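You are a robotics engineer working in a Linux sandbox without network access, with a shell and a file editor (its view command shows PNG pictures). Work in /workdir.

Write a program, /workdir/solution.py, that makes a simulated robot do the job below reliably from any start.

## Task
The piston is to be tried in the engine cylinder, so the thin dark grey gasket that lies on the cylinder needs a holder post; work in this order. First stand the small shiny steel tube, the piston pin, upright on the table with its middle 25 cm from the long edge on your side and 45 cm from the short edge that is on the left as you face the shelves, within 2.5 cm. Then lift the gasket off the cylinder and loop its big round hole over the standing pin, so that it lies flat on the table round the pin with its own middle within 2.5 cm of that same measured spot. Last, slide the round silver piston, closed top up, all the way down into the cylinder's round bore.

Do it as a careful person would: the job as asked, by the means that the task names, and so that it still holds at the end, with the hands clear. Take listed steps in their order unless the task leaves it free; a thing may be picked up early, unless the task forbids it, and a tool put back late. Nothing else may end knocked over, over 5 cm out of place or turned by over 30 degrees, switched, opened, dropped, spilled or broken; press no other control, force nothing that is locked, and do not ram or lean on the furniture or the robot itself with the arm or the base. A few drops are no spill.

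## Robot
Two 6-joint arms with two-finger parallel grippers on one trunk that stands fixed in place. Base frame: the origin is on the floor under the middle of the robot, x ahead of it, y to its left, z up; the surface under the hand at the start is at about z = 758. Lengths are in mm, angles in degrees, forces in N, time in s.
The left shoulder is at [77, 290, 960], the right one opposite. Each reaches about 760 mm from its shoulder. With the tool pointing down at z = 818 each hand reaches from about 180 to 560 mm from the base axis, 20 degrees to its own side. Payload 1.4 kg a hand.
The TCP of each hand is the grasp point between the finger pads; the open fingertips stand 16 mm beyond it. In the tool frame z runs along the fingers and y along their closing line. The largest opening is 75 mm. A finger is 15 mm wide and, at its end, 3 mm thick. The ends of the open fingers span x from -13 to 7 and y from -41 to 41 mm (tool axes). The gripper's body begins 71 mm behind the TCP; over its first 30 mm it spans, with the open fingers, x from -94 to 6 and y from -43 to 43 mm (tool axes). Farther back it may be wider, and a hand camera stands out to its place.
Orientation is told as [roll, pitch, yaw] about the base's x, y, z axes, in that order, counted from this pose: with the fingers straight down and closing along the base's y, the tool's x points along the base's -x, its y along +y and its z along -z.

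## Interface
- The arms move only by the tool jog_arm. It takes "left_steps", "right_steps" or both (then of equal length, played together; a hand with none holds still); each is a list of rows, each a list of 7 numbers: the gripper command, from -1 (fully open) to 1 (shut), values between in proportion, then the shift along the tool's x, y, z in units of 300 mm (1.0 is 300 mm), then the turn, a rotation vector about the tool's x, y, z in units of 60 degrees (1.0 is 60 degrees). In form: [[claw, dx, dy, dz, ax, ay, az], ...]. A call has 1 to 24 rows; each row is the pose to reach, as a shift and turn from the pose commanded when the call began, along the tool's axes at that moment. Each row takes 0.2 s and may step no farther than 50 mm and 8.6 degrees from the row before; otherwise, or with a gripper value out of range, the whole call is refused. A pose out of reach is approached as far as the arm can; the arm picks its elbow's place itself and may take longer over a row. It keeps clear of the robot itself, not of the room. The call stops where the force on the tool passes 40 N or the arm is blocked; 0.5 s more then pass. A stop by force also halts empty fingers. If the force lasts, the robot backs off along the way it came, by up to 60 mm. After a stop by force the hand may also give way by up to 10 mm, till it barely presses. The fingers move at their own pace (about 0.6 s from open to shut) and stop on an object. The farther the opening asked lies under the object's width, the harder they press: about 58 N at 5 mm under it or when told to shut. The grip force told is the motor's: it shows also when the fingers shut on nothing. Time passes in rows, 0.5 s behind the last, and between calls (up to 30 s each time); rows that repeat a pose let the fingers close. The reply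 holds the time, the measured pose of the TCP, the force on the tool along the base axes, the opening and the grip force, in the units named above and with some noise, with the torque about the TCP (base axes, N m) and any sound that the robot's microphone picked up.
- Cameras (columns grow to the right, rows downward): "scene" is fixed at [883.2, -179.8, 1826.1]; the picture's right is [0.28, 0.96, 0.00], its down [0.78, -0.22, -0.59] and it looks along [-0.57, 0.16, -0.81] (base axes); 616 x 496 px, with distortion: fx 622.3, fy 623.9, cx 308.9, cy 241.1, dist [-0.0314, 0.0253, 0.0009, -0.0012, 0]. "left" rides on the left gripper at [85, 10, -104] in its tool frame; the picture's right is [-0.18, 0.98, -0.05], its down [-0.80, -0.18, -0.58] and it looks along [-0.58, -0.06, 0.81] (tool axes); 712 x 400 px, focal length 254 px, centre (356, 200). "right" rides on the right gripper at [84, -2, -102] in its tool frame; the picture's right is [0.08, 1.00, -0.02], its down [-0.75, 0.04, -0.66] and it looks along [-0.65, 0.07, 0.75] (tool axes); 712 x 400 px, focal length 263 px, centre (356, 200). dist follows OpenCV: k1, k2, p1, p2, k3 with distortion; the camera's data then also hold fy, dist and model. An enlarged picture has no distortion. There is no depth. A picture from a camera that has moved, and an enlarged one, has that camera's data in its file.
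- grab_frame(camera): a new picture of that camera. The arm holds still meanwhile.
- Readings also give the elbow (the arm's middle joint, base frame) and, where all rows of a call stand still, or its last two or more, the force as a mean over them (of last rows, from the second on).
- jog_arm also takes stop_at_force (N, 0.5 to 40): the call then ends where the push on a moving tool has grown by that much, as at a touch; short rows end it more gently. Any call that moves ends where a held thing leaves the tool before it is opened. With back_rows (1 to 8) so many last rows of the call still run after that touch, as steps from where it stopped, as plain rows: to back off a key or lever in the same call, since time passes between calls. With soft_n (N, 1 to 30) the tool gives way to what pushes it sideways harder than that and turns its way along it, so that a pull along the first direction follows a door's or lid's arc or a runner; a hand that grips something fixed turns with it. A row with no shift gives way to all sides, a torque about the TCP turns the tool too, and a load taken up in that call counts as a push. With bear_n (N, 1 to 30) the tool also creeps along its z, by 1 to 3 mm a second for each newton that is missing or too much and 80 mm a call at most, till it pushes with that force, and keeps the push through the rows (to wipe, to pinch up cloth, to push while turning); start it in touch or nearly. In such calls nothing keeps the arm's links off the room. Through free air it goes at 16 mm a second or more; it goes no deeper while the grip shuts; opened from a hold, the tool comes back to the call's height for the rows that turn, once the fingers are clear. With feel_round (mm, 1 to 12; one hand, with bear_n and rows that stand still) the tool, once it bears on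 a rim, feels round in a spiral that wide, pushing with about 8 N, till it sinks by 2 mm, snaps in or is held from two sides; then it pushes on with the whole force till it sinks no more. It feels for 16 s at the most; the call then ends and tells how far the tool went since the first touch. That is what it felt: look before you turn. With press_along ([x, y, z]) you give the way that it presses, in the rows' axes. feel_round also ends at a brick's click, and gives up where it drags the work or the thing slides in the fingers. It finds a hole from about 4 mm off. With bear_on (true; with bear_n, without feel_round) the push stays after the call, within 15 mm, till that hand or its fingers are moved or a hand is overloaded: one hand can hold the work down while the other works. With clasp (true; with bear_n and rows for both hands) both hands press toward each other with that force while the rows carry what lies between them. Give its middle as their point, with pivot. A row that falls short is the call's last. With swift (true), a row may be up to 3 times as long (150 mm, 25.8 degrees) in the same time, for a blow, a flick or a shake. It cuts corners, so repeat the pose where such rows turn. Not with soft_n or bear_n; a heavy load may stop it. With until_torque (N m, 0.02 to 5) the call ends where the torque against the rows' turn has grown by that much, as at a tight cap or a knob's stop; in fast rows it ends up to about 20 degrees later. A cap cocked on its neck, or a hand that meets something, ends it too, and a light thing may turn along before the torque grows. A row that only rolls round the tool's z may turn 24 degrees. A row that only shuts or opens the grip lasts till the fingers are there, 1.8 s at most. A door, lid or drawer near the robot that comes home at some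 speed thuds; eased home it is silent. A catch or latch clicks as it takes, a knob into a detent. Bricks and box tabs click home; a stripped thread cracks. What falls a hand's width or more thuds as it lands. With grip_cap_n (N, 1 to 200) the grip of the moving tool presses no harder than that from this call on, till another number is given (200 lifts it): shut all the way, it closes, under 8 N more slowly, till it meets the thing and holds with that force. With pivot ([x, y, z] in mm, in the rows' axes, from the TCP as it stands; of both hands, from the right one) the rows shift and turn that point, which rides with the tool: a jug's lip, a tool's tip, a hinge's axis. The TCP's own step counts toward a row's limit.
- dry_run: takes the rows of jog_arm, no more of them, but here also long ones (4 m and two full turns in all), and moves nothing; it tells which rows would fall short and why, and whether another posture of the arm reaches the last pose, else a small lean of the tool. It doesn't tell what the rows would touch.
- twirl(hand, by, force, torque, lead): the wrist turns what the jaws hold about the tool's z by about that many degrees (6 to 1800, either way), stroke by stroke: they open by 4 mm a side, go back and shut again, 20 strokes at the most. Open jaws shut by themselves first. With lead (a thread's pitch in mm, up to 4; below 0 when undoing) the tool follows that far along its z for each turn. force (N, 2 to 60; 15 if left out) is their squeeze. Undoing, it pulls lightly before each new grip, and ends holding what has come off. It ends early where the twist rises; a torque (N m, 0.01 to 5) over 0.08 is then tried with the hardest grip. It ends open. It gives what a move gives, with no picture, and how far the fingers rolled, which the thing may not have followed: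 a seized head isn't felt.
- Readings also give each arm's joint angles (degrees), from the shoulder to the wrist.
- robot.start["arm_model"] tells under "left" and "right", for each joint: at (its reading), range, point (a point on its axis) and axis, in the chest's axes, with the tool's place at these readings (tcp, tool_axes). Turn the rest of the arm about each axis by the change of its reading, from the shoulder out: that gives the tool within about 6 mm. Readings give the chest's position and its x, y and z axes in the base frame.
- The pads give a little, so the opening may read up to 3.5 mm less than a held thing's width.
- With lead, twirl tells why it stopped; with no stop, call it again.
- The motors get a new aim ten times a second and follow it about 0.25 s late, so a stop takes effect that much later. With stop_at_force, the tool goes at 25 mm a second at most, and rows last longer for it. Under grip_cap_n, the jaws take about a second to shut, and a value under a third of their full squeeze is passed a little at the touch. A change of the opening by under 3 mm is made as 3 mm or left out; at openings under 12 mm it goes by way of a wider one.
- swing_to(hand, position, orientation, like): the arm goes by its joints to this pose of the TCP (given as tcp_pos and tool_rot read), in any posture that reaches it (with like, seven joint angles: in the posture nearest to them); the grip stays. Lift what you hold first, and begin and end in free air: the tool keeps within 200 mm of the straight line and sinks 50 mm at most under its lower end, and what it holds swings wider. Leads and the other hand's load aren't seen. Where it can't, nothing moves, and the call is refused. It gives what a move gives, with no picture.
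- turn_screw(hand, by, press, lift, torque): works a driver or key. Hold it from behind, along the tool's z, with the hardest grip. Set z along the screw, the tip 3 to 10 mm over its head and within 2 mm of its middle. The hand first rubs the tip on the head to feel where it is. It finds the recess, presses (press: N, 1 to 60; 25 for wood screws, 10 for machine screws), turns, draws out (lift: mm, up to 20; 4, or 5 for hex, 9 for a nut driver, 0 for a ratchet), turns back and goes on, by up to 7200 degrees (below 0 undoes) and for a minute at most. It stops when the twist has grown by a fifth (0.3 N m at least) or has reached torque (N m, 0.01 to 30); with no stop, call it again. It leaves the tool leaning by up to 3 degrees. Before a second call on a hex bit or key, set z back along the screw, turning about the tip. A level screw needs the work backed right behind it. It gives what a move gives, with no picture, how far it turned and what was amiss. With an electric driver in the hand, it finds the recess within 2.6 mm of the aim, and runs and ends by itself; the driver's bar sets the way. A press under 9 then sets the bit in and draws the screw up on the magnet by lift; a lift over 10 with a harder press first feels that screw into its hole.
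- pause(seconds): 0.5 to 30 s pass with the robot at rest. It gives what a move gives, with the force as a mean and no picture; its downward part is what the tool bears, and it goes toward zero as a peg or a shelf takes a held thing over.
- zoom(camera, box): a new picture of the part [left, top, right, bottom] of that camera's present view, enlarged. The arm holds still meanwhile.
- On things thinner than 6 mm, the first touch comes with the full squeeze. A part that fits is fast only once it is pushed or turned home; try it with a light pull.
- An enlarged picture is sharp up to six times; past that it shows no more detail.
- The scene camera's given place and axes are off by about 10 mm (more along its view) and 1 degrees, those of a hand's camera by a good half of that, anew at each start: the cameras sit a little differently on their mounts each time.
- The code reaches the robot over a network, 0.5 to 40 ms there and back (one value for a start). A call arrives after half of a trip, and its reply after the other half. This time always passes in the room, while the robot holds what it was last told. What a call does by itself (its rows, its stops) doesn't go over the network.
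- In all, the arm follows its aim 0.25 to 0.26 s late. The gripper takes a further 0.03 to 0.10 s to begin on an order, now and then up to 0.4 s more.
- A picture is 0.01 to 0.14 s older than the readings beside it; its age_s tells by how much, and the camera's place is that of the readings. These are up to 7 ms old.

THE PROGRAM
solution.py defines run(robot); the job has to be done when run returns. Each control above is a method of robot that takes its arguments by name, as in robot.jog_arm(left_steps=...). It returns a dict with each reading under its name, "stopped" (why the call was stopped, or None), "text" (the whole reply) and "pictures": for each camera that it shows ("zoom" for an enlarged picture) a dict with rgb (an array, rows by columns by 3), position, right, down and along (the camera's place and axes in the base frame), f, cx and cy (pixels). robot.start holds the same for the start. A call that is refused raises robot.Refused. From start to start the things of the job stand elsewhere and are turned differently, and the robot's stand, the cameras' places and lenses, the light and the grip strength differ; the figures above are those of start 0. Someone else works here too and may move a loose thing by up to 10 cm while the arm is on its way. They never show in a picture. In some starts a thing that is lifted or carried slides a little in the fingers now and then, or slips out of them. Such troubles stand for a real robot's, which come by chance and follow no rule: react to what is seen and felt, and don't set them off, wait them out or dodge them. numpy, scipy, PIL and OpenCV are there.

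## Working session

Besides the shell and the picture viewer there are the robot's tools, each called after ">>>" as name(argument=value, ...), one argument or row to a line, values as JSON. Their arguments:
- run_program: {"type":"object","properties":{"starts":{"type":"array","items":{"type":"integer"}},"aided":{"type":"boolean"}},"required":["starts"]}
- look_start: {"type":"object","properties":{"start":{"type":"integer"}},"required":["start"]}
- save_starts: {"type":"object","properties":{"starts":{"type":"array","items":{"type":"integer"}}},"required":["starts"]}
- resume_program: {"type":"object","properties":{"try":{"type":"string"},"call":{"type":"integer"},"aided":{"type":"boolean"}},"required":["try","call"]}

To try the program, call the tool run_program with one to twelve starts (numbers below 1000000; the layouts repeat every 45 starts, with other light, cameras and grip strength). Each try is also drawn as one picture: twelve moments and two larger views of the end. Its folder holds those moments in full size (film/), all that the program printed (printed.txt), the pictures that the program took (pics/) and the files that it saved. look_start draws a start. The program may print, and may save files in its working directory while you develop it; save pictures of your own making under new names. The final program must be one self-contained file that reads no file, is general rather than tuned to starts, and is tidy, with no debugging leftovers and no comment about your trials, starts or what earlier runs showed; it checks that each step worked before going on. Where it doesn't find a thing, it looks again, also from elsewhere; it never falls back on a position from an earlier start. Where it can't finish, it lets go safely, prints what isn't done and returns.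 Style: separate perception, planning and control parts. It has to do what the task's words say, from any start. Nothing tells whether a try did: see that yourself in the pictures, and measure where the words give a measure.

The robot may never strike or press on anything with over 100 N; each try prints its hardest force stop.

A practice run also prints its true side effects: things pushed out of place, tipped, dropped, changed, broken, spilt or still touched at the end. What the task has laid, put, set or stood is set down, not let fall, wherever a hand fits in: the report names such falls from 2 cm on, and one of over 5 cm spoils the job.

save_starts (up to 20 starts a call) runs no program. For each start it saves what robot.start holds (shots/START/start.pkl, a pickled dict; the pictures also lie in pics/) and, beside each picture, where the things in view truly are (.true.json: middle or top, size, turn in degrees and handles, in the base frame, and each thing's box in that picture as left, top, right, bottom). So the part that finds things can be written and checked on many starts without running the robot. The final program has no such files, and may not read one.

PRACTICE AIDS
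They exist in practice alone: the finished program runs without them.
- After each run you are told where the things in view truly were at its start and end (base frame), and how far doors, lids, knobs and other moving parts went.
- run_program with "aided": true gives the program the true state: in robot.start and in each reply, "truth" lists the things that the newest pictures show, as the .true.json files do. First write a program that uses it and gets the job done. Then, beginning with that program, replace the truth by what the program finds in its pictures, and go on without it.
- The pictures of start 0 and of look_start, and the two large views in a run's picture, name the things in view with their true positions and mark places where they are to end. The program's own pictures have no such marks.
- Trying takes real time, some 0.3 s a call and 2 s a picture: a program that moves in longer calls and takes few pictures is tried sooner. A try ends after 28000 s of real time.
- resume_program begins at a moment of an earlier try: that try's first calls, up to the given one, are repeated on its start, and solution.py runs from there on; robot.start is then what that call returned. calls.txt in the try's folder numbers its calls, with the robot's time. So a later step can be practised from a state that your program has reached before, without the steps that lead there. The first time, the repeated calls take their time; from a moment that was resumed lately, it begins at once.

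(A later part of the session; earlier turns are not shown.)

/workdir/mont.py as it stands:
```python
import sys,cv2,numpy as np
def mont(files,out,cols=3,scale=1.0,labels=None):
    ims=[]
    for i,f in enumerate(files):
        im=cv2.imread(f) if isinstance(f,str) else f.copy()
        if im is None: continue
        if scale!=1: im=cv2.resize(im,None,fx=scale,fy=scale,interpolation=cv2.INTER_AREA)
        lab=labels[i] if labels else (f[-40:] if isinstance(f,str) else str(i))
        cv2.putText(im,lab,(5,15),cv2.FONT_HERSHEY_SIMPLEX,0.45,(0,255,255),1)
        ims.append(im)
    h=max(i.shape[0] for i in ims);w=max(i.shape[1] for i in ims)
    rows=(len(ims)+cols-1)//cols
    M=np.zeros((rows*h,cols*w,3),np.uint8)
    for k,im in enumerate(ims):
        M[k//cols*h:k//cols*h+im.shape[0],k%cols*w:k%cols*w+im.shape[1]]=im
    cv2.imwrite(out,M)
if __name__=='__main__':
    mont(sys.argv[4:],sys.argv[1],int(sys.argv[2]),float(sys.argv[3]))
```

```bash
cd /workdir && cat src/50_control.py dev/e7.py dev/wrap.py dev/rp.py dev/fr.py
```

```text
# ======================================================================================
# Control
# ======================================================================================

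class Arm:
    """Moves one hand to true poses, allowing for the friction and play of its joints."""

    FRICTION_LAG = np.array([0.14, 0.6, 0.42, 0.24, 0.3, 0.28])

    def __init__(self, robot, hand):
        self.robot, self.hand = robot, hand
        self.linkage = Linkage(robot.start, hand)
        self.true = TrueArm(self.linkage, robot.start["pictures"][hand])
        self.joints = self.aim = self.linkage.home
        self.play, self.strain, self.droop = np.zeros((3, 6))
        self.opening = self.asked_opening = MAX_OPENING
        self.force = np.zeros(3)

    @property
    def pose(self):
        return self.true.tool(self.joints, self.play)

    @property
    def position(self):
        return self.pose[:3, 3]

    @property
    def posture(self):
        return Posture(self.joints, self.play, self.opening)

    def play_rows(self, aims, **options):
        """Command a run of joint aims, a row or more to each, and take in the readings."""
        aims = [aim for start, end in zip([self.aim] + aims, aims) for aim in self.split(start, end)]
        for first in range(0, len(aims), 24):
            batch = aims[first:first + 24]
            origin = inverse(self.linkage.forward(self.aim))
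            claw = 1 - 2 * self.asked_opening / MAX_OPENING
            steps = [origin @ self.linkage.forward(aim) for aim in batch]
            rows = [np.r_[claw, s[:3, 3] / 300, turn_vector(s[:3, :3]) / 60].tolist() for s in steps]
            try:
                reply = self.robot.jog_arm(**{self.hand + "_steps": rows}, **options)
            except self.robot.Refused as refusal:
                raise Setback(f"a move was refused ({refusal})") from refusal
            self.take_readings(reply, batch)
            if reply["stopped"]:
                self.aim, self.strain = self.joints, np.zeros(6)
                raise Setback(f"the {self.hand} arm stopped ({reply['stopped']})")

    def split(self, start, end):
        """The aims that lead from one to the next in steps that a row can take."""
        change = difference(self.linkage.forward(end), self.linkage.forward(start))
        count = int(np.ceil(max(length(change[:3]) / 46, length(change[3:]) / 8, 1)))
        return np.linspace(start, end, count + 1)[1:]

    def take_readings(self, reply, aims):
        rotation = Rotation.from_euler("xyz", reply[self.hand + "_tool_rot"], degrees=True)
        read = pose(reply[self.hand + "_tcp_pos"], rotation.as_matrix() @ TOOL_DOWN)
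        told = np.array(reply[self.hand + "_joint angles"])[Linkage.JOINTS]
        joints = self.linkage.solve(read, told, slack=20.0)
        joints = told if joints is None else joints
        lag, passing = self.FRICTION_LAG, self.joints
        for aim in aims[:-1]:
            following = np.clip(passing, aim - self.droop - lag, aim - self.droop + lag)
            self.play = np.clip(self.play + passing - following, -TrueArm.PLAY, TrueArm.PLAY)
            passing = following
        self.play = np.clip(self.play + passing - joints, -TrueArm.PLAY, TrueArm.PLAY)
        moved = joints - self.joints
        self.strain = np.clip(self.strain + aims[-1] - self.aim - np.clip(moved, -0.1, 0.1), -lag, lag)
        if np.abs(moved).max() > 8:
            self.strain = np.clip(aims[-1] - joints - self.droop, -lag, lag)
        self.joints, self.aim = joints, aims[-1]
        self.opening = reply[self.hand + "_width"]
        self.force = np.array(reply[self.hand + "_ft_force"])
        dbg('  ', self.hand[0], reply['time'], self.position, 'lead', self.aim - joints, 'F', self.force, 'w', self.opening, reply[self.hand + '_gripper_force'], reply['stopped'] or '')  #DBG

    def line(self, start, seed, goal, stride=35.0):
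        """Joint angles along a straight line, one set to a row; None if it leaves the reach."""
        change, path = difference(goal, start), [seed]
        count = int(np.ceil(max(length(change[:3]) / stride, length(change[3:]) / 6.5, 1)))
        for i in range(count):
            waypoint = nudged(start, change * (i + 1) / count)
            path.append(self.true.solve(waypoint, path[-1], self.play, slack=2.0))
            if path[-1] is None:
                return None
        return path[1:]

    def follow(self, path, keep_lead=False, rest=1):
        """Go through the joint angles. Each aim leads its joint by the lag that friction causes.

        With keep_lead the aims also keep their present lead beyond that, be it from a load or
        from a push.
        """
        strain, aims = self.strain, []
        lead = self.aim - self.joints - strain if keep_lead else self.droop
        for before, joints in zip([self.joints] + path, path):
            share = np.clip(np.abs(joints - before) / 0.15, 0, 1) ** 2
            strain = strain + share * (0.85 * self.FRICTION_LAG * np.sign(joints - before) - strain)
            aims.append(joints + lead + strain)
        self.play_rows(aims + aims[-1:] * rest)

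    def move(self, goal, stride=20.0, keep_lead=False):
        path = self.line(self.pose, self.joints, goal, stride)
        if path is None:
            raise Setback(f"the {self.hand} arm cannot reach along its way")
        self.follow(path, keep_lead)

    def settle(self, goal, within=0.7, tries=6):
        """Correct the pose till the readings put the tool at the goal."""
        for _ in range(tries):
            error = difference(goal, self.pose)
            dbg('     err', error)  #DBG
            if length(error * [1, 1, 0.7, 1, 1, 0.5]) < within:
                break
            self.move(goal, 5.0, keep_lead=True)

    def feel_to(self, goal, step=2.0, press=3.0):
        """Creep along a line to the goal. True if something holds the tool back by `press` mm."""
        way, shortfall = unit(goal[:3, 3] - self.position), 0.0
        way = -EZ if way[2] < -0.7 else way
        for _ in range(60):
            left = (goal[:3, 3] - self.position) @ way
            if left < 0.5 or shortfall > press:
                break
            next_left = max(left - step, 0)
            self.move(shifted(goal, -next_left * way), 3.0, keep_lead=True)
            behind = (goal[:3, 3] - self.position) @ way - next_left
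            shortfall = shortfall + behind if behind > 0.5 * (left - next_left) else 0.0
            dbg('     feel', left, behind, shortfall)  #DBG
        return shortfall > press

    def set_opening(self, opening, squeeze=200.0):
        self.asked_opening = float(np.clip(opening, 0, MAX_OPENING))
        self.play_rows([self.aim] * 3, grip_cap_n=squeeze)


class Cameras:
    """Takes pictures with the hands' cameras and gives them their true poses."""

    def __init__(self, robot, arms):
        self.robot = robot
        self.survey = Survey({arm.hand: arm.true for arm in arms})

    def view(self, arm, picture):
        station = Station(arm.hand, picture, arm.posture)
        self.survey.place(station)
        view = View(station, picture)
        for hull in gripper_hulls(arm.opening):
            view.hide(carry(station.pose @ arm.true.tool_in_camera, hull), 3)
        return view

    def look(self, arm):
        return self.view(arm, self.robot.grab_frame(camera=arm.hand)["pictures"][arm.hand])

    def close_up(self, arm, points, margin=12.0):
        """An enlarged picture of the points, as far as they are in view."""
        wide = self.robot.start["pictures"][arm.hand]
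        size = np.array(wide["rgb"].shape[1::-1])
        local = carry(inverse(arm.true.camera(arm.posture)[0]), points)
        depth = np.maximum(local[:, 2:], 20) / wide["f"]
        low = ((local[:, :2] - margin) / depth).min(0) + (wide["cx"], wide["cy"])
        high = ((local[:, :2] + margin) / depth).max(0) + (wide["cx"], wide["cy"])
        half = size / 2 * np.clip(((high - low) / size).max(), 1 / 5, 1)
        middle = np.clip((low + high) / 2, half, size - half)
        box = np.r_[middle - half, middle + half].round().astype(int).tolist()
        return self.view(arm, self.robot.zoom(camera=arm.hand, box=box)["pictures"]["zoom"])


TOUR = {"left": [(330, 250, 980, 0, 0, 0), (400, 400, 1000, 35, 5, 0), (380, 420, 980, 85, 0, 0), (400, 230, 960, 55, 5, -15), (560, 250, 930, 10, 25, 0),
                 (600, 100, 940, -25, 40, 0), (450, 80, 930, -10, 10, -15), (360, 40, 940, -80, 5, 0), (330, 120, 920, -30, -10, 0)],
        "right": [(330, -180, 980, 0, 0, 0), (330, -80, 920, -15, -8, 0), (400, -20, 940, 20, 5, 15), (380, -100, 970, 85, 0, 0), (450, -70, 940, 70, 15, -10),
                  (580, -80, 940, 25, 35, 0), (500, -180, 930, 5, 15, -10)]}
PARK = {"left": pose((230, 480, 1020), attitude(45, 10)), "right": pose((230, -480, 1020), attitude(-45, 10))}
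REGION = (120, -360), (860, 420)
class Job:
    def __init__(self, robot):
        self.robot = robot
        self.arms = [Arm(robot, h) for h in HANDS]; self.cameras = Cameras(robot, self.arms); self.things = {}
        for arm in self.arms:
            p = robot.start["pictures"][arm.hand]
            arm.true.tool_in_camera = find_fingers([View(Station(arm.hand, p), p)], arm.true.stated_mount)
    def others(self, *shapes): return [t for s, t in self.things.items() if s not in shapes]
    def go(self, arm, goal, load=None):
        for other in self.arms:
            if other is not arm and length(other.position - PARK[other.hand][:3, 3]) > 60:
                other.follow(route(other, PARK[other.hand], self.others()))
        arm.follow(route(arm, goal, self.others(load and load.shape), load), rest=2)
    def tour(self):
        views = []
        for arm in self.arms:
            for x, y, z, *a in TOUR[arm.hand]:
                for k in range(8):
                    goal = nudged(pose((x, y, z), attitude(*a)), np.r_[0, 0, 0, 4 * k * level(bearing(arm, np.array((x, y, z))) - 90)])
                    if reach(arm, goal) is not None: break
                self.go(arm, goal)
                views.append(self.cameras.look(arm)); self.cameras.survey.add(views[-1], True)
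        self.cameras.survey.polish()
        return views
    def survey(self):
        views = self.tour()
        self.corner = find_table_corner(views); self.spot = carry(self.corner, (450, 250, 0))
        for shape, rest in ((PIN, 0), (PISTON, 0), (GASKET, CYLINDER.height)):
            self.things[shape] = search(shape, views, *REGION, rest)[0]
        g = self.things[GASKET]
        self.things[CYLINDER] = Thing(CYLINDER, shifted(g.frame, -g.height * EZ), (g.foot[2] - TABLE_Z) / CYLINDER.height)
    def inspect(self, arm, shape):
        thing, views = self.things[shape], []
        for swing in (35, -35):
            self.go(arm, viewpoint(arm, thing.skin.mean(0) + thing.height / 2 * EZ, self.others(), swing))
            self.cameras.survey.add(self.cameras.look(arm), False)
            views.append(self.cameras.close_up(arm, thing.skin))
            views[-1].station = self.cameras.survey.views[-1].station
        self.things[shape] = t = fit(thing, views, shift=(5, 5, 2), size=0.04)
        dbg('INSPECT', shape.name, t.top, t.top - thing.top, t.yaw, t.scale, t.support)
        return t
    def refit(self, arm, thing, **kw):
        t = fit(thing, [self.cameras.close_up(arm, thing.skin)], **kw)
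        dbg('REFIT', t.shape.name, t.top, t.top - thing.top, t.axis, t.yaw, t.support)
        return t
    def pin(self):
        pin = self.things[PIN]
        pin = self.inspect(nearest_first(self.arms, pin.top, self.spot)[0], PIN)
        target = replace(pin, frame=pose(self.spot + pin.height * EZ))
        arm, lean, yaw, yaw2 = plan_transfer(self.arms, pin, target, pin_depth, 45, self.others(PIN), 50)
        dbg('PLAN', arm.hand, lean, yaw, yaw2); d = pin_depth(lean)
        arm.set_opening(45)
        self.go(arm, shifted(barrel_grip(pin, d, yaw, lean), (d + 20) * EZ))
        pin = self.refit(arm, pin)
        grip = barrel_grip(pin, d, yaw, lean); arm.move(grip, 10); arm.settle(grip)
        arm.set_opening(0, 30)
        load = pin.moved(inverse(arm.pose))
        arm.move(shifted(arm.pose, 20 * EZ), 5)
        self.refit(arm, load.moved(arm.pose), tilt=3, shift=(3, 3, 3))
        put = barrel_grip(target, d, yaw2, lean)
        self.go(arm, shifted(put, 15 * EZ), load)
        self.refit(arm, load.moved(arm.pose), tilt=3, shift=(3, 3, 3))
        arm.settle(shifted(put, 6 * EZ)); arm.feel_to(shifted(put, -6 * EZ), 1.5, 2)
        arm.set_opening(40); arm.move(shifted(arm.pose, (d + 20) * EZ), 8)
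        self.things[PIN] = self.refit(arm, target)
    def gasket(self):
        g = self.things[GASKET]; arm = self.arms[1]
        g = self.inspect(arm, GASKET)
        web = lambda g, depth, lean: tool_at(PAD_END, g.at((43, 0, 0)) - depth * EZ, attitude(g.yaw + 90, lean))
        yaw2 = bearing(arm, self.spot) - 90
        target = replace(g, frame=pose(self.things[PIN].top * [1, 1, 0] + (TABLE_Z + 1.2) * EZ - 4 * level(yaw2), turn(yaw2 * EZ)))
        lean = next(l for l in LEANS if workable(arm, web(g, 5, l), 30, self.others(GASKET, CYLINDER)) and workable(arm, web(target, -5, l), 30, self.others(GASKET, PIN), rise=80))
        dbg('PLAN', lean)
        arm.set_opening(0)
        self.go(arm, web(g, -20, lean)); g = self.refit(arm, g)
        arm.move(web(g, -7, lean)); arm.settle(web(g, -7, lean)); arm.feel_to(web(g, 12, lean), 1.5, 5)
        for k in range(4):
            arm.move(shifted(arm.pose, -10 * g.frame[:3, 0]), 3, keep_lead=True); self.cameras.look(arm)
        arm.move(shifted(arm.pose, 25 * EZ), 8)
        g = self.things[GASKET] = self.refit(arm, replace(g, frame=shifted(g.frame, -38 * g.frame[:3, 0])), reach=8)
        if g.support < 0.4: return
        arm.set_opening(31)
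        arm.move(web(g, -6, lean)); arm.settle(web(g, -6, lean)); arm.feel_to(web(g, 5, lean), 3, 2)
        arm.set_opening(0, 15)
        load = g.moved(inverse(arm.pose))
        arm.move(shifted(arm.pose, 20 * EZ), 4)
        self.refit(arm, load.moved(arm.pose), tilt=3, shift=(3, 3, 3))
        self.go(arm, shifted(web(target, 5, lean), 70 * EZ), load)
        self.refit(arm, load.moved(arm.pose), tilt=3, shift=(3, 3, 3))
        arm.settle(shifted(web(target, 5, lean), 60 * EZ)); arm.move(web(target, -8, lean), 6, keep_lead=True); arm.feel_to(web(target, 6, lean), 1.5, 1.5)
        self.cameras.look(arm)
        arm.set_opening(27); arm.move(shifted(arm.pose, 60 * EZ), 6)
        self.things[GASKET] = self.refit(arm, target, reach=6)
        self.inspect(arm, CYLINDER)
def run(robot):
    job = Job(robot); job.survey(); job.pin(); job.gasket()


# ---- development wrapper ----
import pickle as _pickle, time as _time, traceback as _tb
np.set_printoptions(precision=2, suppress=True, linewidth=220)
_N = [0]
def dbg(*a):
    with open('dbg.txt', 'a') as f: print(_N[0], *[round(float(x), 2) if isinstance(x, (float, np.floating)) else x for x in a], file=f)
class _Rec:
    def __init__(s, r):
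        s._r = r; s.start = r.start; s.Refused = r.Refused; s.log = []; s._rec('start', {}, r.start)
    def _rec(s, name, kw, r):
        d = {k: v for k, v in r.items() if k not in ('pictures', 'text')}
        d['pictures'] = {c: {k: v for k, v in p.items() if k != 'rgb'} for c, p in r.get('pictures', {}).items()}
        if 'truth' in r and d['pictures']:
            T = {t['name'][-6:]: (t['centre'], t['yaw'], t['tilt']) for t in r['truth'] if t['name'] in ('wrist pin', 'piston', 'steel head gasket', 'engine cylinder')}
            new = {k: v for k, v in T.items() if s.__dict__.setdefault('T', {}).get(k) != v}
            if new: dbg('TRUTH', new); s.T.update(new)
        for k in d:
            if 'sound' in k or 'hear' in k: dbg('SOUND', k, d[k])
        s.log.append((name, kw, d))
    def __getattr__(s, name):
        def f(**kw):
            r = getattr(s._r, name)(**kw); _N[0] += 1; s._rec(name, kw, r); return r
        return f
_V = []; _view = Cameras.view
def _v(s, c, p):
    v = _view(s, c, p); _V.append((_N[0], v.station, v.free, c.true)); return v
Cameras.view = _v
def _dump():
    _pickle.dump([dict(call=n, camera=st.camera, pose=st.pose, free=cv2.imencode('.png', fr)[1], tool=st.pose @ ta.tool_in_camera if ta else None,
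                       posture=(st.posture.joints, st.posture.play, st.posture.opening) if st.posture else None) for n, st, fr, ta in _V], open('views.pkl', 'wb'))
_run = run
def run(robot):
    rec = _Rec(robot); t0 = _time.time()
    try: _run(rec)
    except Exception: dbg(_tb.format_exc()); raise
    finally: _dump(); _pickle.dump(rec.log, open('log.pkl', 'wb')); dbg('real', _time.time() - t0, 'cpu', _time.process_time())
import sys,pickle,glob,os,time,json
sys.path.insert(0,'/workdir'); os.chdir('/workdir')
from mont import mont
for f in sorted(glob.glob('/workdir/src/*.py')): exec(compile(open(f).read(),f,'exec'))
QUIET=[True]
def dbg(*a):
    if not QUIET[0]: print(*[round(float(x), 2) if isinstance(x, (float, np.floating)) else x for x in a])
np.set_printoptions(precision=2,suppress=True,linewidth=200)
def loadlog(run):
    L=pickle.load(open(f'runs/{run}/log.pkl','rb'))
    files=sorted(glob.glob(f'runs/{run}/pics/*.png'),key=lambda f:int(os.path.basename(f).split('_')[0])); rest=iter([f for f in files if '/000_' not in f])
    for i,(n,kw,d) in enumerate(L):
        for c,p in d['pictures'].items(): p['file']=f'runs/{run}/pics/000_{c}.png' if i==0 else next(rest)
    return L
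def withrgb(d):
    for p in d['pictures'].values(): p['rgb']=cv2.imread(p['file'])[...,::-1].copy()
    return d
class Replay:
    class Refused(Exception): pass
    def __init__(s,run): s.L=loadlog(run); s.i=0; s.start=withrgb(s.L[0][2])
    def __getattr__(s,name):
        def f(**kw):
            s.i+=1; n,k,d=s.L[s.i]; assert n==name,(s.i,n,name); return withrgb(d)
        return f
def rect(view,O,U,W,u0,u1,w0,w1,res,grid=10,gamma=.7):
    a,b=np.meshgrid(np.arange(u0,u1,res),np.arange(w0,w1,res))
    u=view.project(np.array(O)+a[...,None]*U+b[...,None]*W).astype(np.float32)
    im=cv2.remap(view.rgb,u[...,0],u[...,1],cv2.INTER_CUBIC)[...,::-1].copy()
    im=(255*(im/255.)**gamma).astype(np.uint8)
    if grid:
        o=im.copy()
        for g in range(int(np.ceil(u0/grid))*grid,int(u1),grid): x=int(round((g-u0)/res));cv2.line(o,(x,0),(x,9999),(0,255,0));cv2.putText(im,str(g),(x+1,im.shape[0]-4),0,.35,(0,255,255))
        for g in range(int(np.ceil(w0/grid))*grid,int(w1),grid): x=int(round((g-w0)/res));cv2.line(o,(0,x),(9999,x),(0,255,0));cv2.putText(im,str(g),(1,x-1),0,.35,(0,255,255))
        im=cv2.addWeighted(im,.8,o,.2,0)
    return im
def overlay(view,*sets,gamma=.8):
    im=(255*(view.rgb[...,::-1]/255.)**gamma).astype(np.uint8); im[view.free==0]//=2
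    for pts,col in zip(sets,[(0,255,0),(0,0,255),(255,255,0),(255,0,255),(0,255,255)]*5):
        for u in view.project(np.array(pts).reshape(-1,3)):
            if abs(u).max()<3000: cv2.circle(im,tuple(int(x) for x in (u*16).round()),16,col,-1,cv2.LINE_AA,4)
    return im
def loadviews(run):
    out=[]; L=loadlog(run)
    for d in pickle.load(open(f'runs/{run}/views.pkl','rb')):
        pics=withrgb(L[d['call']][2])['pictures']; p=pics.get('zoom') or pics[d['camera']]
        st=Station(d['camera'],p,Posture(*d['posture']) if d['posture'] else None); st.pose=d['pose']; v=View(st,p); del p['rgb']
        v.free=cv2.imdecode(d['free'],0); v.call=d['call']; v.zoom='zoom' in pics; v.file=p['file']; v.tool=d['tool']; v.truth={t['name']:t for t in L[d['call']][2].get('truth',[])}; out.append(v)
    return out
def runs(n): return [os.path.basename(r) for r in sorted(glob.glob(f'runs/{n:03d}_*'),key=lambda r:int(r.split('start')[1]))]
exec(open('/workdir/dev/rp.py').read())
def series(run):
    L=loadlog(run); st=L[0][2]; K={h:Linkage(st,h) for h in HANDS}; cmd={h:K[h].forward(K[h].home) for h in HANDS}; q={h:K[h].home for h in HANDS}; out=[]
    for i,(n,kw,d) in enumerate(L):
        if n!='jog_arm': continue
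        h='left' if 'left_steps' in kw else 'right'; r=np.array(kw[h+'_steps'][-1])
        cmd[h]=cmd[h]@pose(r[1:4]*300,turn(r[4:]*60)); told=np.array(d[h+'_joint angles'])[Linkage.JOINTS]
        a=K[h].solve(cmd[h],told,20); rd=pose(d[h+'_tcp_pos'],Rotation.from_euler('xyz',d[h+'_tool_rot'],degrees=True).as_matrix()@TOOL_DOWN)
        j=K[h].solve(rd,told,20); out.append((i,h,a,j,j-q[h],told,np.r_[d[h+'_ft_force'],d[h+'_torque']],K[h])); q[h]=j
    return out
if __name__=='__main__':
    np.set_printoptions(formatter={'float':lambda x:'%5.2f'%x})
    for i,h,a,j,dj,told,F,K in series(sys.argv[1]):
        if int(sys.argv[2])<=i<=int(sys.argv[3]):
            t,p,ax=K.chain(j); J=np.vstack([np.cross(ax,t[:3,3]-p).T/1000,ax.T])
            print(i,h[0],'moved',np.clip(dj,-9,9),'lead',a-j,'tau',J.T@F)
```

```bash
cd /workdir && ls runs | tr '\n' ' ' && ls runs/014_start0 runs/014_start0/film && ls v | tail -30 && cat runs/014_start0/dbg.txt | tail -120
```

```text
003_start0 004_start0 004_start18 004_start8 005_start8 006_start8 007_start0 007_start18 007_start9 008_start0 008_start18 008_start9 009_start1 009_start11 009_start12 009_start19 009_start2 009_start21 009_start24 009_start27 009_start28 009_start29 009_start4 009_start7 010_start24 011_start27 012_start11 013_start29 014_start0 014_start17 015_start17 runs/014_start0:
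calls.txt
dbg.txt
film
film.png
log.pkl
pics
printed.txt
solution.py
views.pkl

runs/014_start0/film:
00_0s.png
01_12s.png
02_25s.png
03_39s.png
04_54s.png
05_83s.png
06_89s.png
07_100s.png
08_115s.png
09_132s.png
10_149s.png
11_157s.png
008_start0.pkl
008_start18.pkl
M_004_start0.pkl
M_004_start18.pkl
M_004_start8.pkl
a.png
b.png
ba_004_start0.pkl
ba_004_start18.pkl
ba_004_start8.pkl
c.png
0 TRUTH {'st pin': ([491.0, 84.0, 782.0], 175.0, 0), 'gasket': ([354.0, -162.0, 825.0], -92.0, 0), 'piston': ([257.0, -20.0, 776.0], -75.0, 0), 'linder': ([354.0, -150.0, 791.0], -92.0, 0)}
0 fingers [ 1.99  0.23 -2.14 -0.25 -0.06  0.28] [1.]
0 fingers [ 2.5   6.58 -8.74  0.09  0.03  0.02] [0.99]
1    r 4.0 [ 230.55 -480.02 1018.88] lead [-0.29  0.07 -0.22  0.08 -0.43 -0.23] F [-1.9  3.3 -2.5] w 75.0 0.0 
2    l 6.3 [329.57 249.87 979.77] lead [-0.06  0.24 -0.46  0.2  -0.02 -0.4 ] F [-2.7 -0.7 -1.4] w 75.0 0.0 
4    l 9.1 [400.08 399.87 999.28] lead [-0.19  0.57 -0.69  0.53  0.28  0.35] F [-4.7 -2.1 -2.3] w 75.0 0.0 
6    l 12.3 [378.93 419.48 978.67] lead [-0.2  -0.69  0.27  0.05 -0.22  0.52] F [4.  0.9 2. ] w 75.0 0.1 
8    l 15.6 [399.57 230.95 959.24] lead [ 0.17 -0.46  0.19 -0.15 -0.07  0.25] F [ 2.5 -0.2  1.5] w 75.0 0.0 
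10    l 19.0 [558.18 250.01 930.31] lead [ 0.24  0.87 -0.86  0.19  0.47 -0.27] F [-4.6  1.3 -0.7] w 75.0 0.0 
12    l 22.3 [599.04 101.12 939.86] lead [ 0.24  0.73 -0.7  -0.21 -0.09 -0.21] F [-5.7  2.3 -1.4] w 75.0 0.1 
14    l 25.4 [450.31  80.59 928.43] lead [ 0.08 -0.72  0.27  0.31 -0.44  0.2 ] F [ 5.7 -1.5  0.2] w 75.0 0.1 
16    l 29.7 [359.86  40.06 937.69] lead [ 0.13 -0.9   0.43  0.13  0.32 -0.34] F [ 4.3 -3.3  1.1] w 75.0 0.1 
18    l 33.4 [329.34 118.78 918.76] lead [-0.3  -0.77  0.44  0.2   0.14  0.28] F [ 3.2 -3.4  0.9] w 75.0 0.0 
20    l 38.6 [ 229.37  479.64 1018.54] lead [-0.02  0.43 -0.64  0.26 -0.28 -0.03] F [-1.  -2.4 -2.9] w 75.0 0.2 
21    r 42.5 [ 329.64 -181.44  979.05] lead [ 0.24  0.3  -0.37 -0.01 -0.28  0.3 ] F [-3.4 -2.8 -2. ] w 75.0 0.0 
23    r 45.9 [330.58 -81.11 919.86] lead [ 0.12  0.37 -0.16 -0.44 -0.61  0.31] F [-3.2 -3.  -0.6] w 75.0 0.0 
25    r 49.4 [400.16 -21.31 940.37] lead [ 0.18  0.7  -0.42  0.08 -0.7  -0.47] F [-5.4 -3.5 -2. ] w 75.0 0.0 
27    r 53.9 [ 380.39 -100.02  968.8 ] lead [ 0.3  -0.76  0.36 -0.16  0.46  0.01] F [4.6 2.6 0.8] w 75.0 0.1 
29    r 57.0 [448.54 -69.93 938.99] lead [-0.1   0.62  0.02 -0.18  0.2   0.37] F [ 0.4 -0.1  1.3] w 75.0 0.0 
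31    r 60.9 [579.32 -79.87 940.48] lead [-0.18  0.83 -0.78  0.01  0.36  0.11] F [-5.5 -2.5 -1. ] w 75.0 0.1 
33    r 64.2 [ 500.15 -179.7   927.63] lead [-0.21 -0.68  0.    0.61  0.15  0.4 ] F [5.7 2.5 0.8] w 75.0 0.1 
34 table -93.5 400.0 775.0
34    cand pin [494.4   74.4  808.69] 0.27 -> [494.82  74.7  808.51] 0.02 1.05 0.85
34    cand pin [654.   312.   810.05] 0.16 -> [654.41 311.66 809.36] 0.0 1.09 0.44
34    cand pin [692.4  267.6  803.23] 0.16 -> [691.99 266.82 802.69] 0.0 0.94 0.42
34    cand pin [681.6  228.   801.86] 0.15 -> [680.51 227.53 803.41] 0.0 0.95 0.18
34    cand piston [259.2  -26.4  797.24] 0.28 -> [259.02 -26.21 797.16] 14.21 1.0 0.85
34    cand piston [793.2   38.4  800.66] 0.23 -> [793.03  37.81 800.53] 48.4 1.08 0.24
34    cand piston [804.    27.6  798.38] 0.22 -> [801.88  29.62 799.35] 5.98 1.04 0.24
34    cand piston [789.6   50.4  799.52] 0.19 -> [788.46  51.16 800.1 ] 44.79 1.06 0.24
34    cand gasket [ 354.   -153.6   826.54] 0.26 -> [ 354.42 -154.13  828.33] -93.64 1.0 0.79
34    cand gasket [655.2  244.8  822.47] 0.2 -> [655.51 245.91 821.09] 90.3 1.04 0.35
34    cand gasket [644.4  244.8  828.58] 0.18 -> [644.83 245.79 827.43] 87.25 1.06 0.36
34    cand gasket [750.    88.8  822.47] 0.13 -> [751.54  89.36 822.4 ] 93.85 0.95 0.27
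35    r 83.2 [ 229.72 -480.12 1018.57] lead [-0.14  0.58 -0.76  0.53 -0.5  -0.25] F [-1.5  1.5 -2.3] w 75.0 0.1 
36    l 88.5 [498.59  77.39 912.43] lead [ 0.18  1.12 -0.96  0.61 -0.08 -0.21] F [ 2.7 -1.3  1.6] w 75.0 0.0 
39    l 92.5 [486.84  86.91 906.13] lead [-0.22 -0.8   0.06  0.13 -0.35 -0.16] F [ 2.1 -0.7 -0.3] w 75.0 0.1 
41 INSPECT pin [494.63  74.88 808.59] [-0.18  0.18  0.08] 0.05 1.08 0.95
41 PLAN left 0 32.62 -28.4
42    l 94.3 [486.84  86.76 906.17] lead [-0.15 -0.78  0.05  0.12 -0.36 -0.2 ] F [ 2.9 -1.5 -1.1] w 45.0 0.1 
43    l 98.7 [495.52  75.13 845.68] lead [-0.23  0.28  0.6  -0.51  0.05  0.44] F [-7.5  2.7 -0.5] w 45.0 0.0 
44 REFIT pin [496.65  76.87 808.27] [ 2.02  1.99 -0.32] [0. 0. 1.] 0.07 0.92
45    l 100.5 [497.    76.58 797.71] lead [-0.28  0.44  0.58 -0.44  0.01  0.09] F [-2.8  0.9  0.5] w 45.0 0.1 
45      err [ 0.5   0.84 -0.44 -0.02 -0.08  0.01]
46    l 101.4 [497.3   77.28 797.56] lead [-0.34  0.21  0.71 -0.62  0.02 -0.21] F [-4.2  0.4  0.1] w 45.0 0.0 
46      err [ 0.19  0.13 -0.29 -0.03 -0.09 -0.16]
47    l 103.7 [497.49  77.33 797.67] lead [-0.12  0.04  1.03 -0.83  0.1  -0.09] F [-3.9  0.8  0. ] w 13.5 28.0 
48    l 105.2 [495.22  78.17 811.79] lead [-0.11 -1.19 -0.46  0.13  0.07 -0.07] F [ 1.5 -0.7 -2.3] w 13.5 27.7 
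49 TRUTH {'st pin': ([488.0, 87.0, 795.0], 178.0, 1)}
49 REFIT pin [493.83  76.98 821.31] [-0.69 -0.67 -1.09] [0.04 0.02 1.  ] 0.05 0.88
50    l 109.0 [397.48 119.5  813.79] lead [ 0.09  0.82  0.15  0.12 -0.1  -0.25] F [-0.4  0.6  1.7] w 13.5 28.3 
51 TRUTH {'st pin': ([391.0, 129.0, 798.0], 117.0, 1)}
51 REFIT pin [396.03 120.55 823.31] [-0.57  0.51 -1.07] [ 0.03 -0.01  1.  ] -60.85 0.94
51      err [-1.38 -1.19 -9.71  0.05  0.36 -0.22]
52    l 110.2 [395.98 119.01 802.85] lead [ 0.15  0.64  0.16  0.02 -0.3  -0.24] F [ 0.8 -0.2  0.9] w 13.5 27.9 
52      err [ 0.11 -0.7   1.23 -0.13  0.03 -0.02]
53    l 111.1 [396.25 118.35 803.39] lead [ 0.15  0.26 -0.61  0.55 -0.2   0.06] F [1.  0.1 0.7] w 13.5 28.1 
53      err [-0.16 -0.04  0.69  0.03 -0.03  0.29]
54    l 112.0 [395.84 118.   801.89] lead [ 0.13  0.45  0.16  0.11 -0.1   0.19] F [0.  0.1 0.7] w 13.5 27.9 
54      feel 11.31 0.0 0.0
55    l 112.9 [394.82 118.87 799.52] lead [ 0.12  0.26  0.33 -0.29 -0.01 -0.1 ] F [-1.4  0.9  0.4] w 13.5 27.9 
55      feel 9.81 -0.87 0.0
56    l 113.9 [396.43 117.75 797.91] lead [ 0.13  0.18  0.31 -0.16  0.05  0.21] F [-0.7  1.1  1.1] w 13.5 27.6 
56      feel 7.44 -0.11 0.0
57    l 114.8 [396.57 117.88 797.87] lead [ 0.12  0.33  0.41 -0.33  0.15 -0.1 ] F [-0.9  0.4  1.3] w 13.5 27.8 
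57      feel 5.83 1.46 1.46
58    l 115.7 [396.46 117.94 797.81] lead [ 0.11  0.39  0.51 -0.48  0.24  0.17] F [-0.3  0.7  1.5] w 13.5 27.8 
58      feel 5.79 1.44 2.9
59    l 117.0 [396.39 117.96 797.76] lead [ 0.14  0.4   0.5  -0.47  0.25  0.09] F [-1.4  0.9  0.6] w 39.5 0.0 
60    l 119.0 [395.79 117.84 841.48] lead [ 0.08 -1.13  0.04 -0.15  0.13 -0.08] F [ 0.3  0.2 -2.5] w 39.5 0.0 
61 TRUTH {'st pin': ([390.0, 127.0, 782.0], 116.0, 0)}
61 REFIT pin [393.72 118.96 809.1 ] [-1.49  0.17  0.02] [0. 0. 1.] 0.01 1.0
62    l 123.8 [ 229.79  479.13 1018.71] lead [-0.41  0.28 -0.47  0.04 -0.44 -0.16] F [-1.2 -2.7 -2.1] w 39.5 0.1 
63    r 128.6 [ 364.03 -156.12  927.86] lead [ 0.21  0.58 -0.59  0.29 -0.4  -0.31] F [-2.3 -2.9 -0.5] w 75.0 0.1 
66    r 132.5 [ 371.91 -173.5   926.32] lead [-0.17 -0.54 -0.    0.1  -0.12  0.17] F [ 2.9  0.8 -0.7] w 75.0 0.0 
68 INSPECT gasket [ 354.44 -153.68  828.1 ] [ 0.02  0.46 -0.23] -93.53 1.0 0.93
68 PLAN 20
69    r 134.5 [ 372.39 -173.4   926.84] lead [-0.03 -0.54  0.11  0.09  0.06  0.01] F [3.2 1.6 0.4] w 0.0 42.0 
70    r 136.6 [ 347.85 -197.43  862.75] lead [ 0.19 -0.53  0.46 -0.4   0.35 -0.11] F [3.7 0.  0.1] w 0.0 42.2 
71 REFIT gasket [ 354.48 -154.15  827.24] [ 0.03 -0.47 -0.86] [0. 0. 1.] -93.85 0.89
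72    r 137.6 [ 345.26 -197.63  846.6 ] lead [ 0.3   0.4  -0.11 -0.04  0.41  0.17] F [-1.4 -0.9  0.6] w 0.0 42.0 
72      err [ 2.15  0.94  2.08  0.03 -0.35  0.06]
73    r 138.5 [ 348.27 -196.3   849.92] lead [ 0.25  0.32 -0.53  0.04  0.41  0.19] F [-0.3 -1.7 -0.6] w 0.0 42.4 
73      err [-0.86 -0.38 -1.24 -0.03  0.01  0.01]
74    r 139.4 [ 348.23 -196.37  848.95] lead [ 0.26  0.24  0.32 -0.27  0.43  0.29] F [0.8 0.3 0.7] w 0.0 43.0 
74      err [-0.82 -0.31 -0.27 -0.05  0.15 -0.08]
75    r 140.4 [ 346.07 -197.3   847.38] lead [0.19 0.21 0.02 0.12 0.39 0.33] F [ 0.8 -0.2  1.1] w 0.0 42.7 
75      err [ 1.34  0.62  1.29  0.11 -0.18 -0.05]
76    r 141.3 [ 348.34 -196.21  849.43] lead [ 0.19  0.09 -0.42 -0.02  0.34  0.04] F [-1.5 -1.4 -1. ] w 0.0 42.5 
76      err [-0.92 -0.47 -0.75 -0.07  0.04  0.22]
77    r 142.2 [ 348.1  -196.51  848.43] lead [ 0.05 -0.08  0.27 -0.11  0.07 -0.47] F [2.  1.7 0.1] w 0.0 42.5 
77      err [-0.68 -0.17  0.24  0.1   0.24  0.02]
78    r 143.1 [ 346.1  -196.84  847.69] lead [ 0.06 -0.17 -0.07  0.35 -0.19 -0.28] F [ 0.3  0.4 -0.3] w 0.0 42.3 
79    r 144.0 [ 347.62 -196.03  847.03] lead [ 0.03  0.35  0.22 -0.25 -0.14  0.15] F [-2.3 -1.3  0.6] w 0.0 42.6 
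79      feel 18.01 0.84 0.84
80    r 145.0 [ 348.28 -195.63  846.91] lead [ 0.02  0.36  0.39 -0.33  0.02  0.28] F [-0.5  0.5  2.5] w 0.0 42.8 
80      feel 17.36 1.38 2.22
81    r 145.9 [ 347.32 -196.07  845.37] lead [-0.06  0.23  0.43 -0.38  0.14  0.25] F [ 0.8 -0.4  1.3] w 0.0 43.0 
81      feel 17.24 -0.05 0.0
82    r 146.8 [ 347.48 -196.38  845.05] lead [-0.06  0.27  0.64 -0.75  0.26  0.22] F [-2.  -0.2  1.6] w 0.0 42.7 
82      feel 15.69 1.18 1.18
83    r 147.7 [ 347.69 -196.67  844.7 ] lead [-0.03  0.38  0.76 -0.99  0.41  0.21] F [0.5 1.7 4.1] w 0.0 42.3 
83      feel 15.37 1.16 2.33
84    r 148.6 [ 347.71 -196.66  844.67] lead [ 0.02  0.43  0.91 -1.3   0.43  0.16] F [0.4 1.1 4.7] w 0.0 42.6 
84      feel 15.02 1.47 3.8
85    r 149.6 [ 347.69 -196.82  844.39] lead [-0.16  0.51  0.99 -1.51  0.28 -0.  ] F [ 2.  -0.2  6.8] w 0.0 42.5 
85      feel 14.99 1.22 5.02
86    r 151.1 [ 348.59 -189.98  844.86] lead [ 0.14  0.85 -0.24 -0.81 -0.52  0.14] F [-3.6 -2.   1.9] w 0.0 42.5 
87 TRUTH {'gasket': ([356.0, -158.0, 825.0], -93.0, 0)}
88    r 152.6 [ 350.93 -179.56  844.96] lead [ 0.13  0.8  -0.3  -0.26 -0.63  0.11] F [-4.1 -3.   1.4] w 0.0 42.7 
89 TRUTH {'gasket': ([358.0, -150.0, 825.0], -93.0, 0)}
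90    r 154.2 [ 352.29 -168.93  844.94] lead [ 0.07  0.78 -0.38  0.12 -0.64  0.1 ] F [-2.8 -3.5  0.8] w 0.0 42.5 
91 TRUTH {'gasket': ([360.0, -142.0, 825.0], -93.0, 0)}
92    r 155.7 [ 352.93 -159.11  844.9 ] lead [ 0.36  0.64 -0.28  0.05 -0.46  0.53] F [-2.6 -3.5  0.8] w 0.0 42.7 
93 TRUTH {'gasket': ([361.0, -138.0, 825.0], -93.0, 0)}
94    r 157.2 [ 352.05 -159.7   868.89] lead [ 0.16 -0.44 -0.68  0.4   0.19  0.19] F [ 1.1 -0.3 -2.9] w 0.0 42.4 
95 REFIT gasket [ 356.34 -117.76  828.51] [-0.69 -1.53  1.27] [0. 0. 1.] -93.13 0.18
95 real 239.76 cpu 29.26
```

View /workdir/start0/pics/000_scene.png

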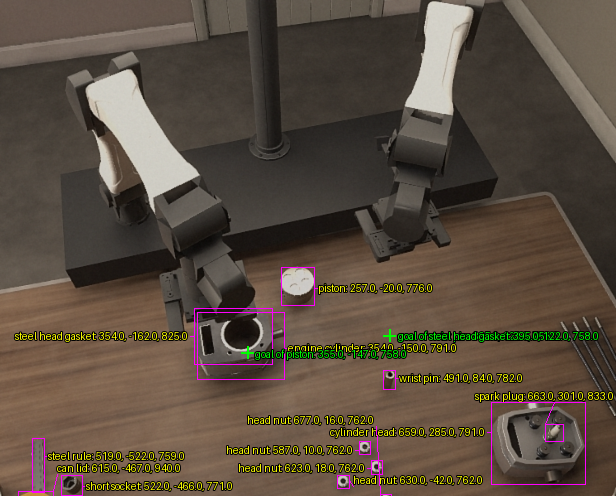

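View /workdir/start0/pics/000_right.png

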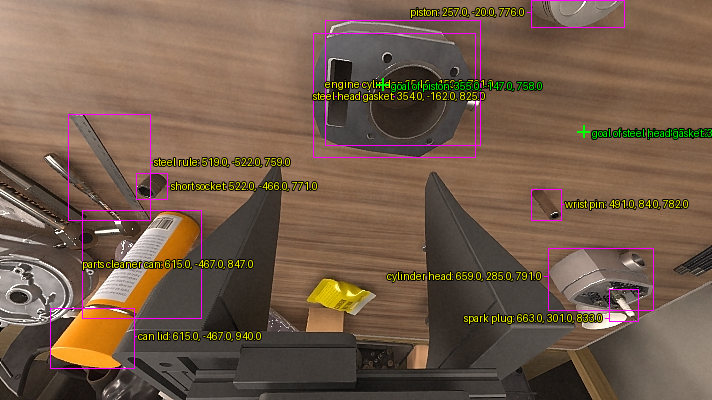

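```bash
cd /workdir && ls runs/014_start0/pics | tail -14 && python3 mont.py v/a.png 2 1.0 $(ls runs/014_start0/pics/*.png | tail -9 | sed -n '1p;3p;4p;5p;8p;9p')
```

```text
085_zoom.json
085_zoom.png
088_zoom.json
088_zoom.png
106_right.json
106_right.png
108_right.json
108_right.png
110_right.json
110_right.png
112_right.json
112_right.png
115_zoom.json
115_zoom.png
```

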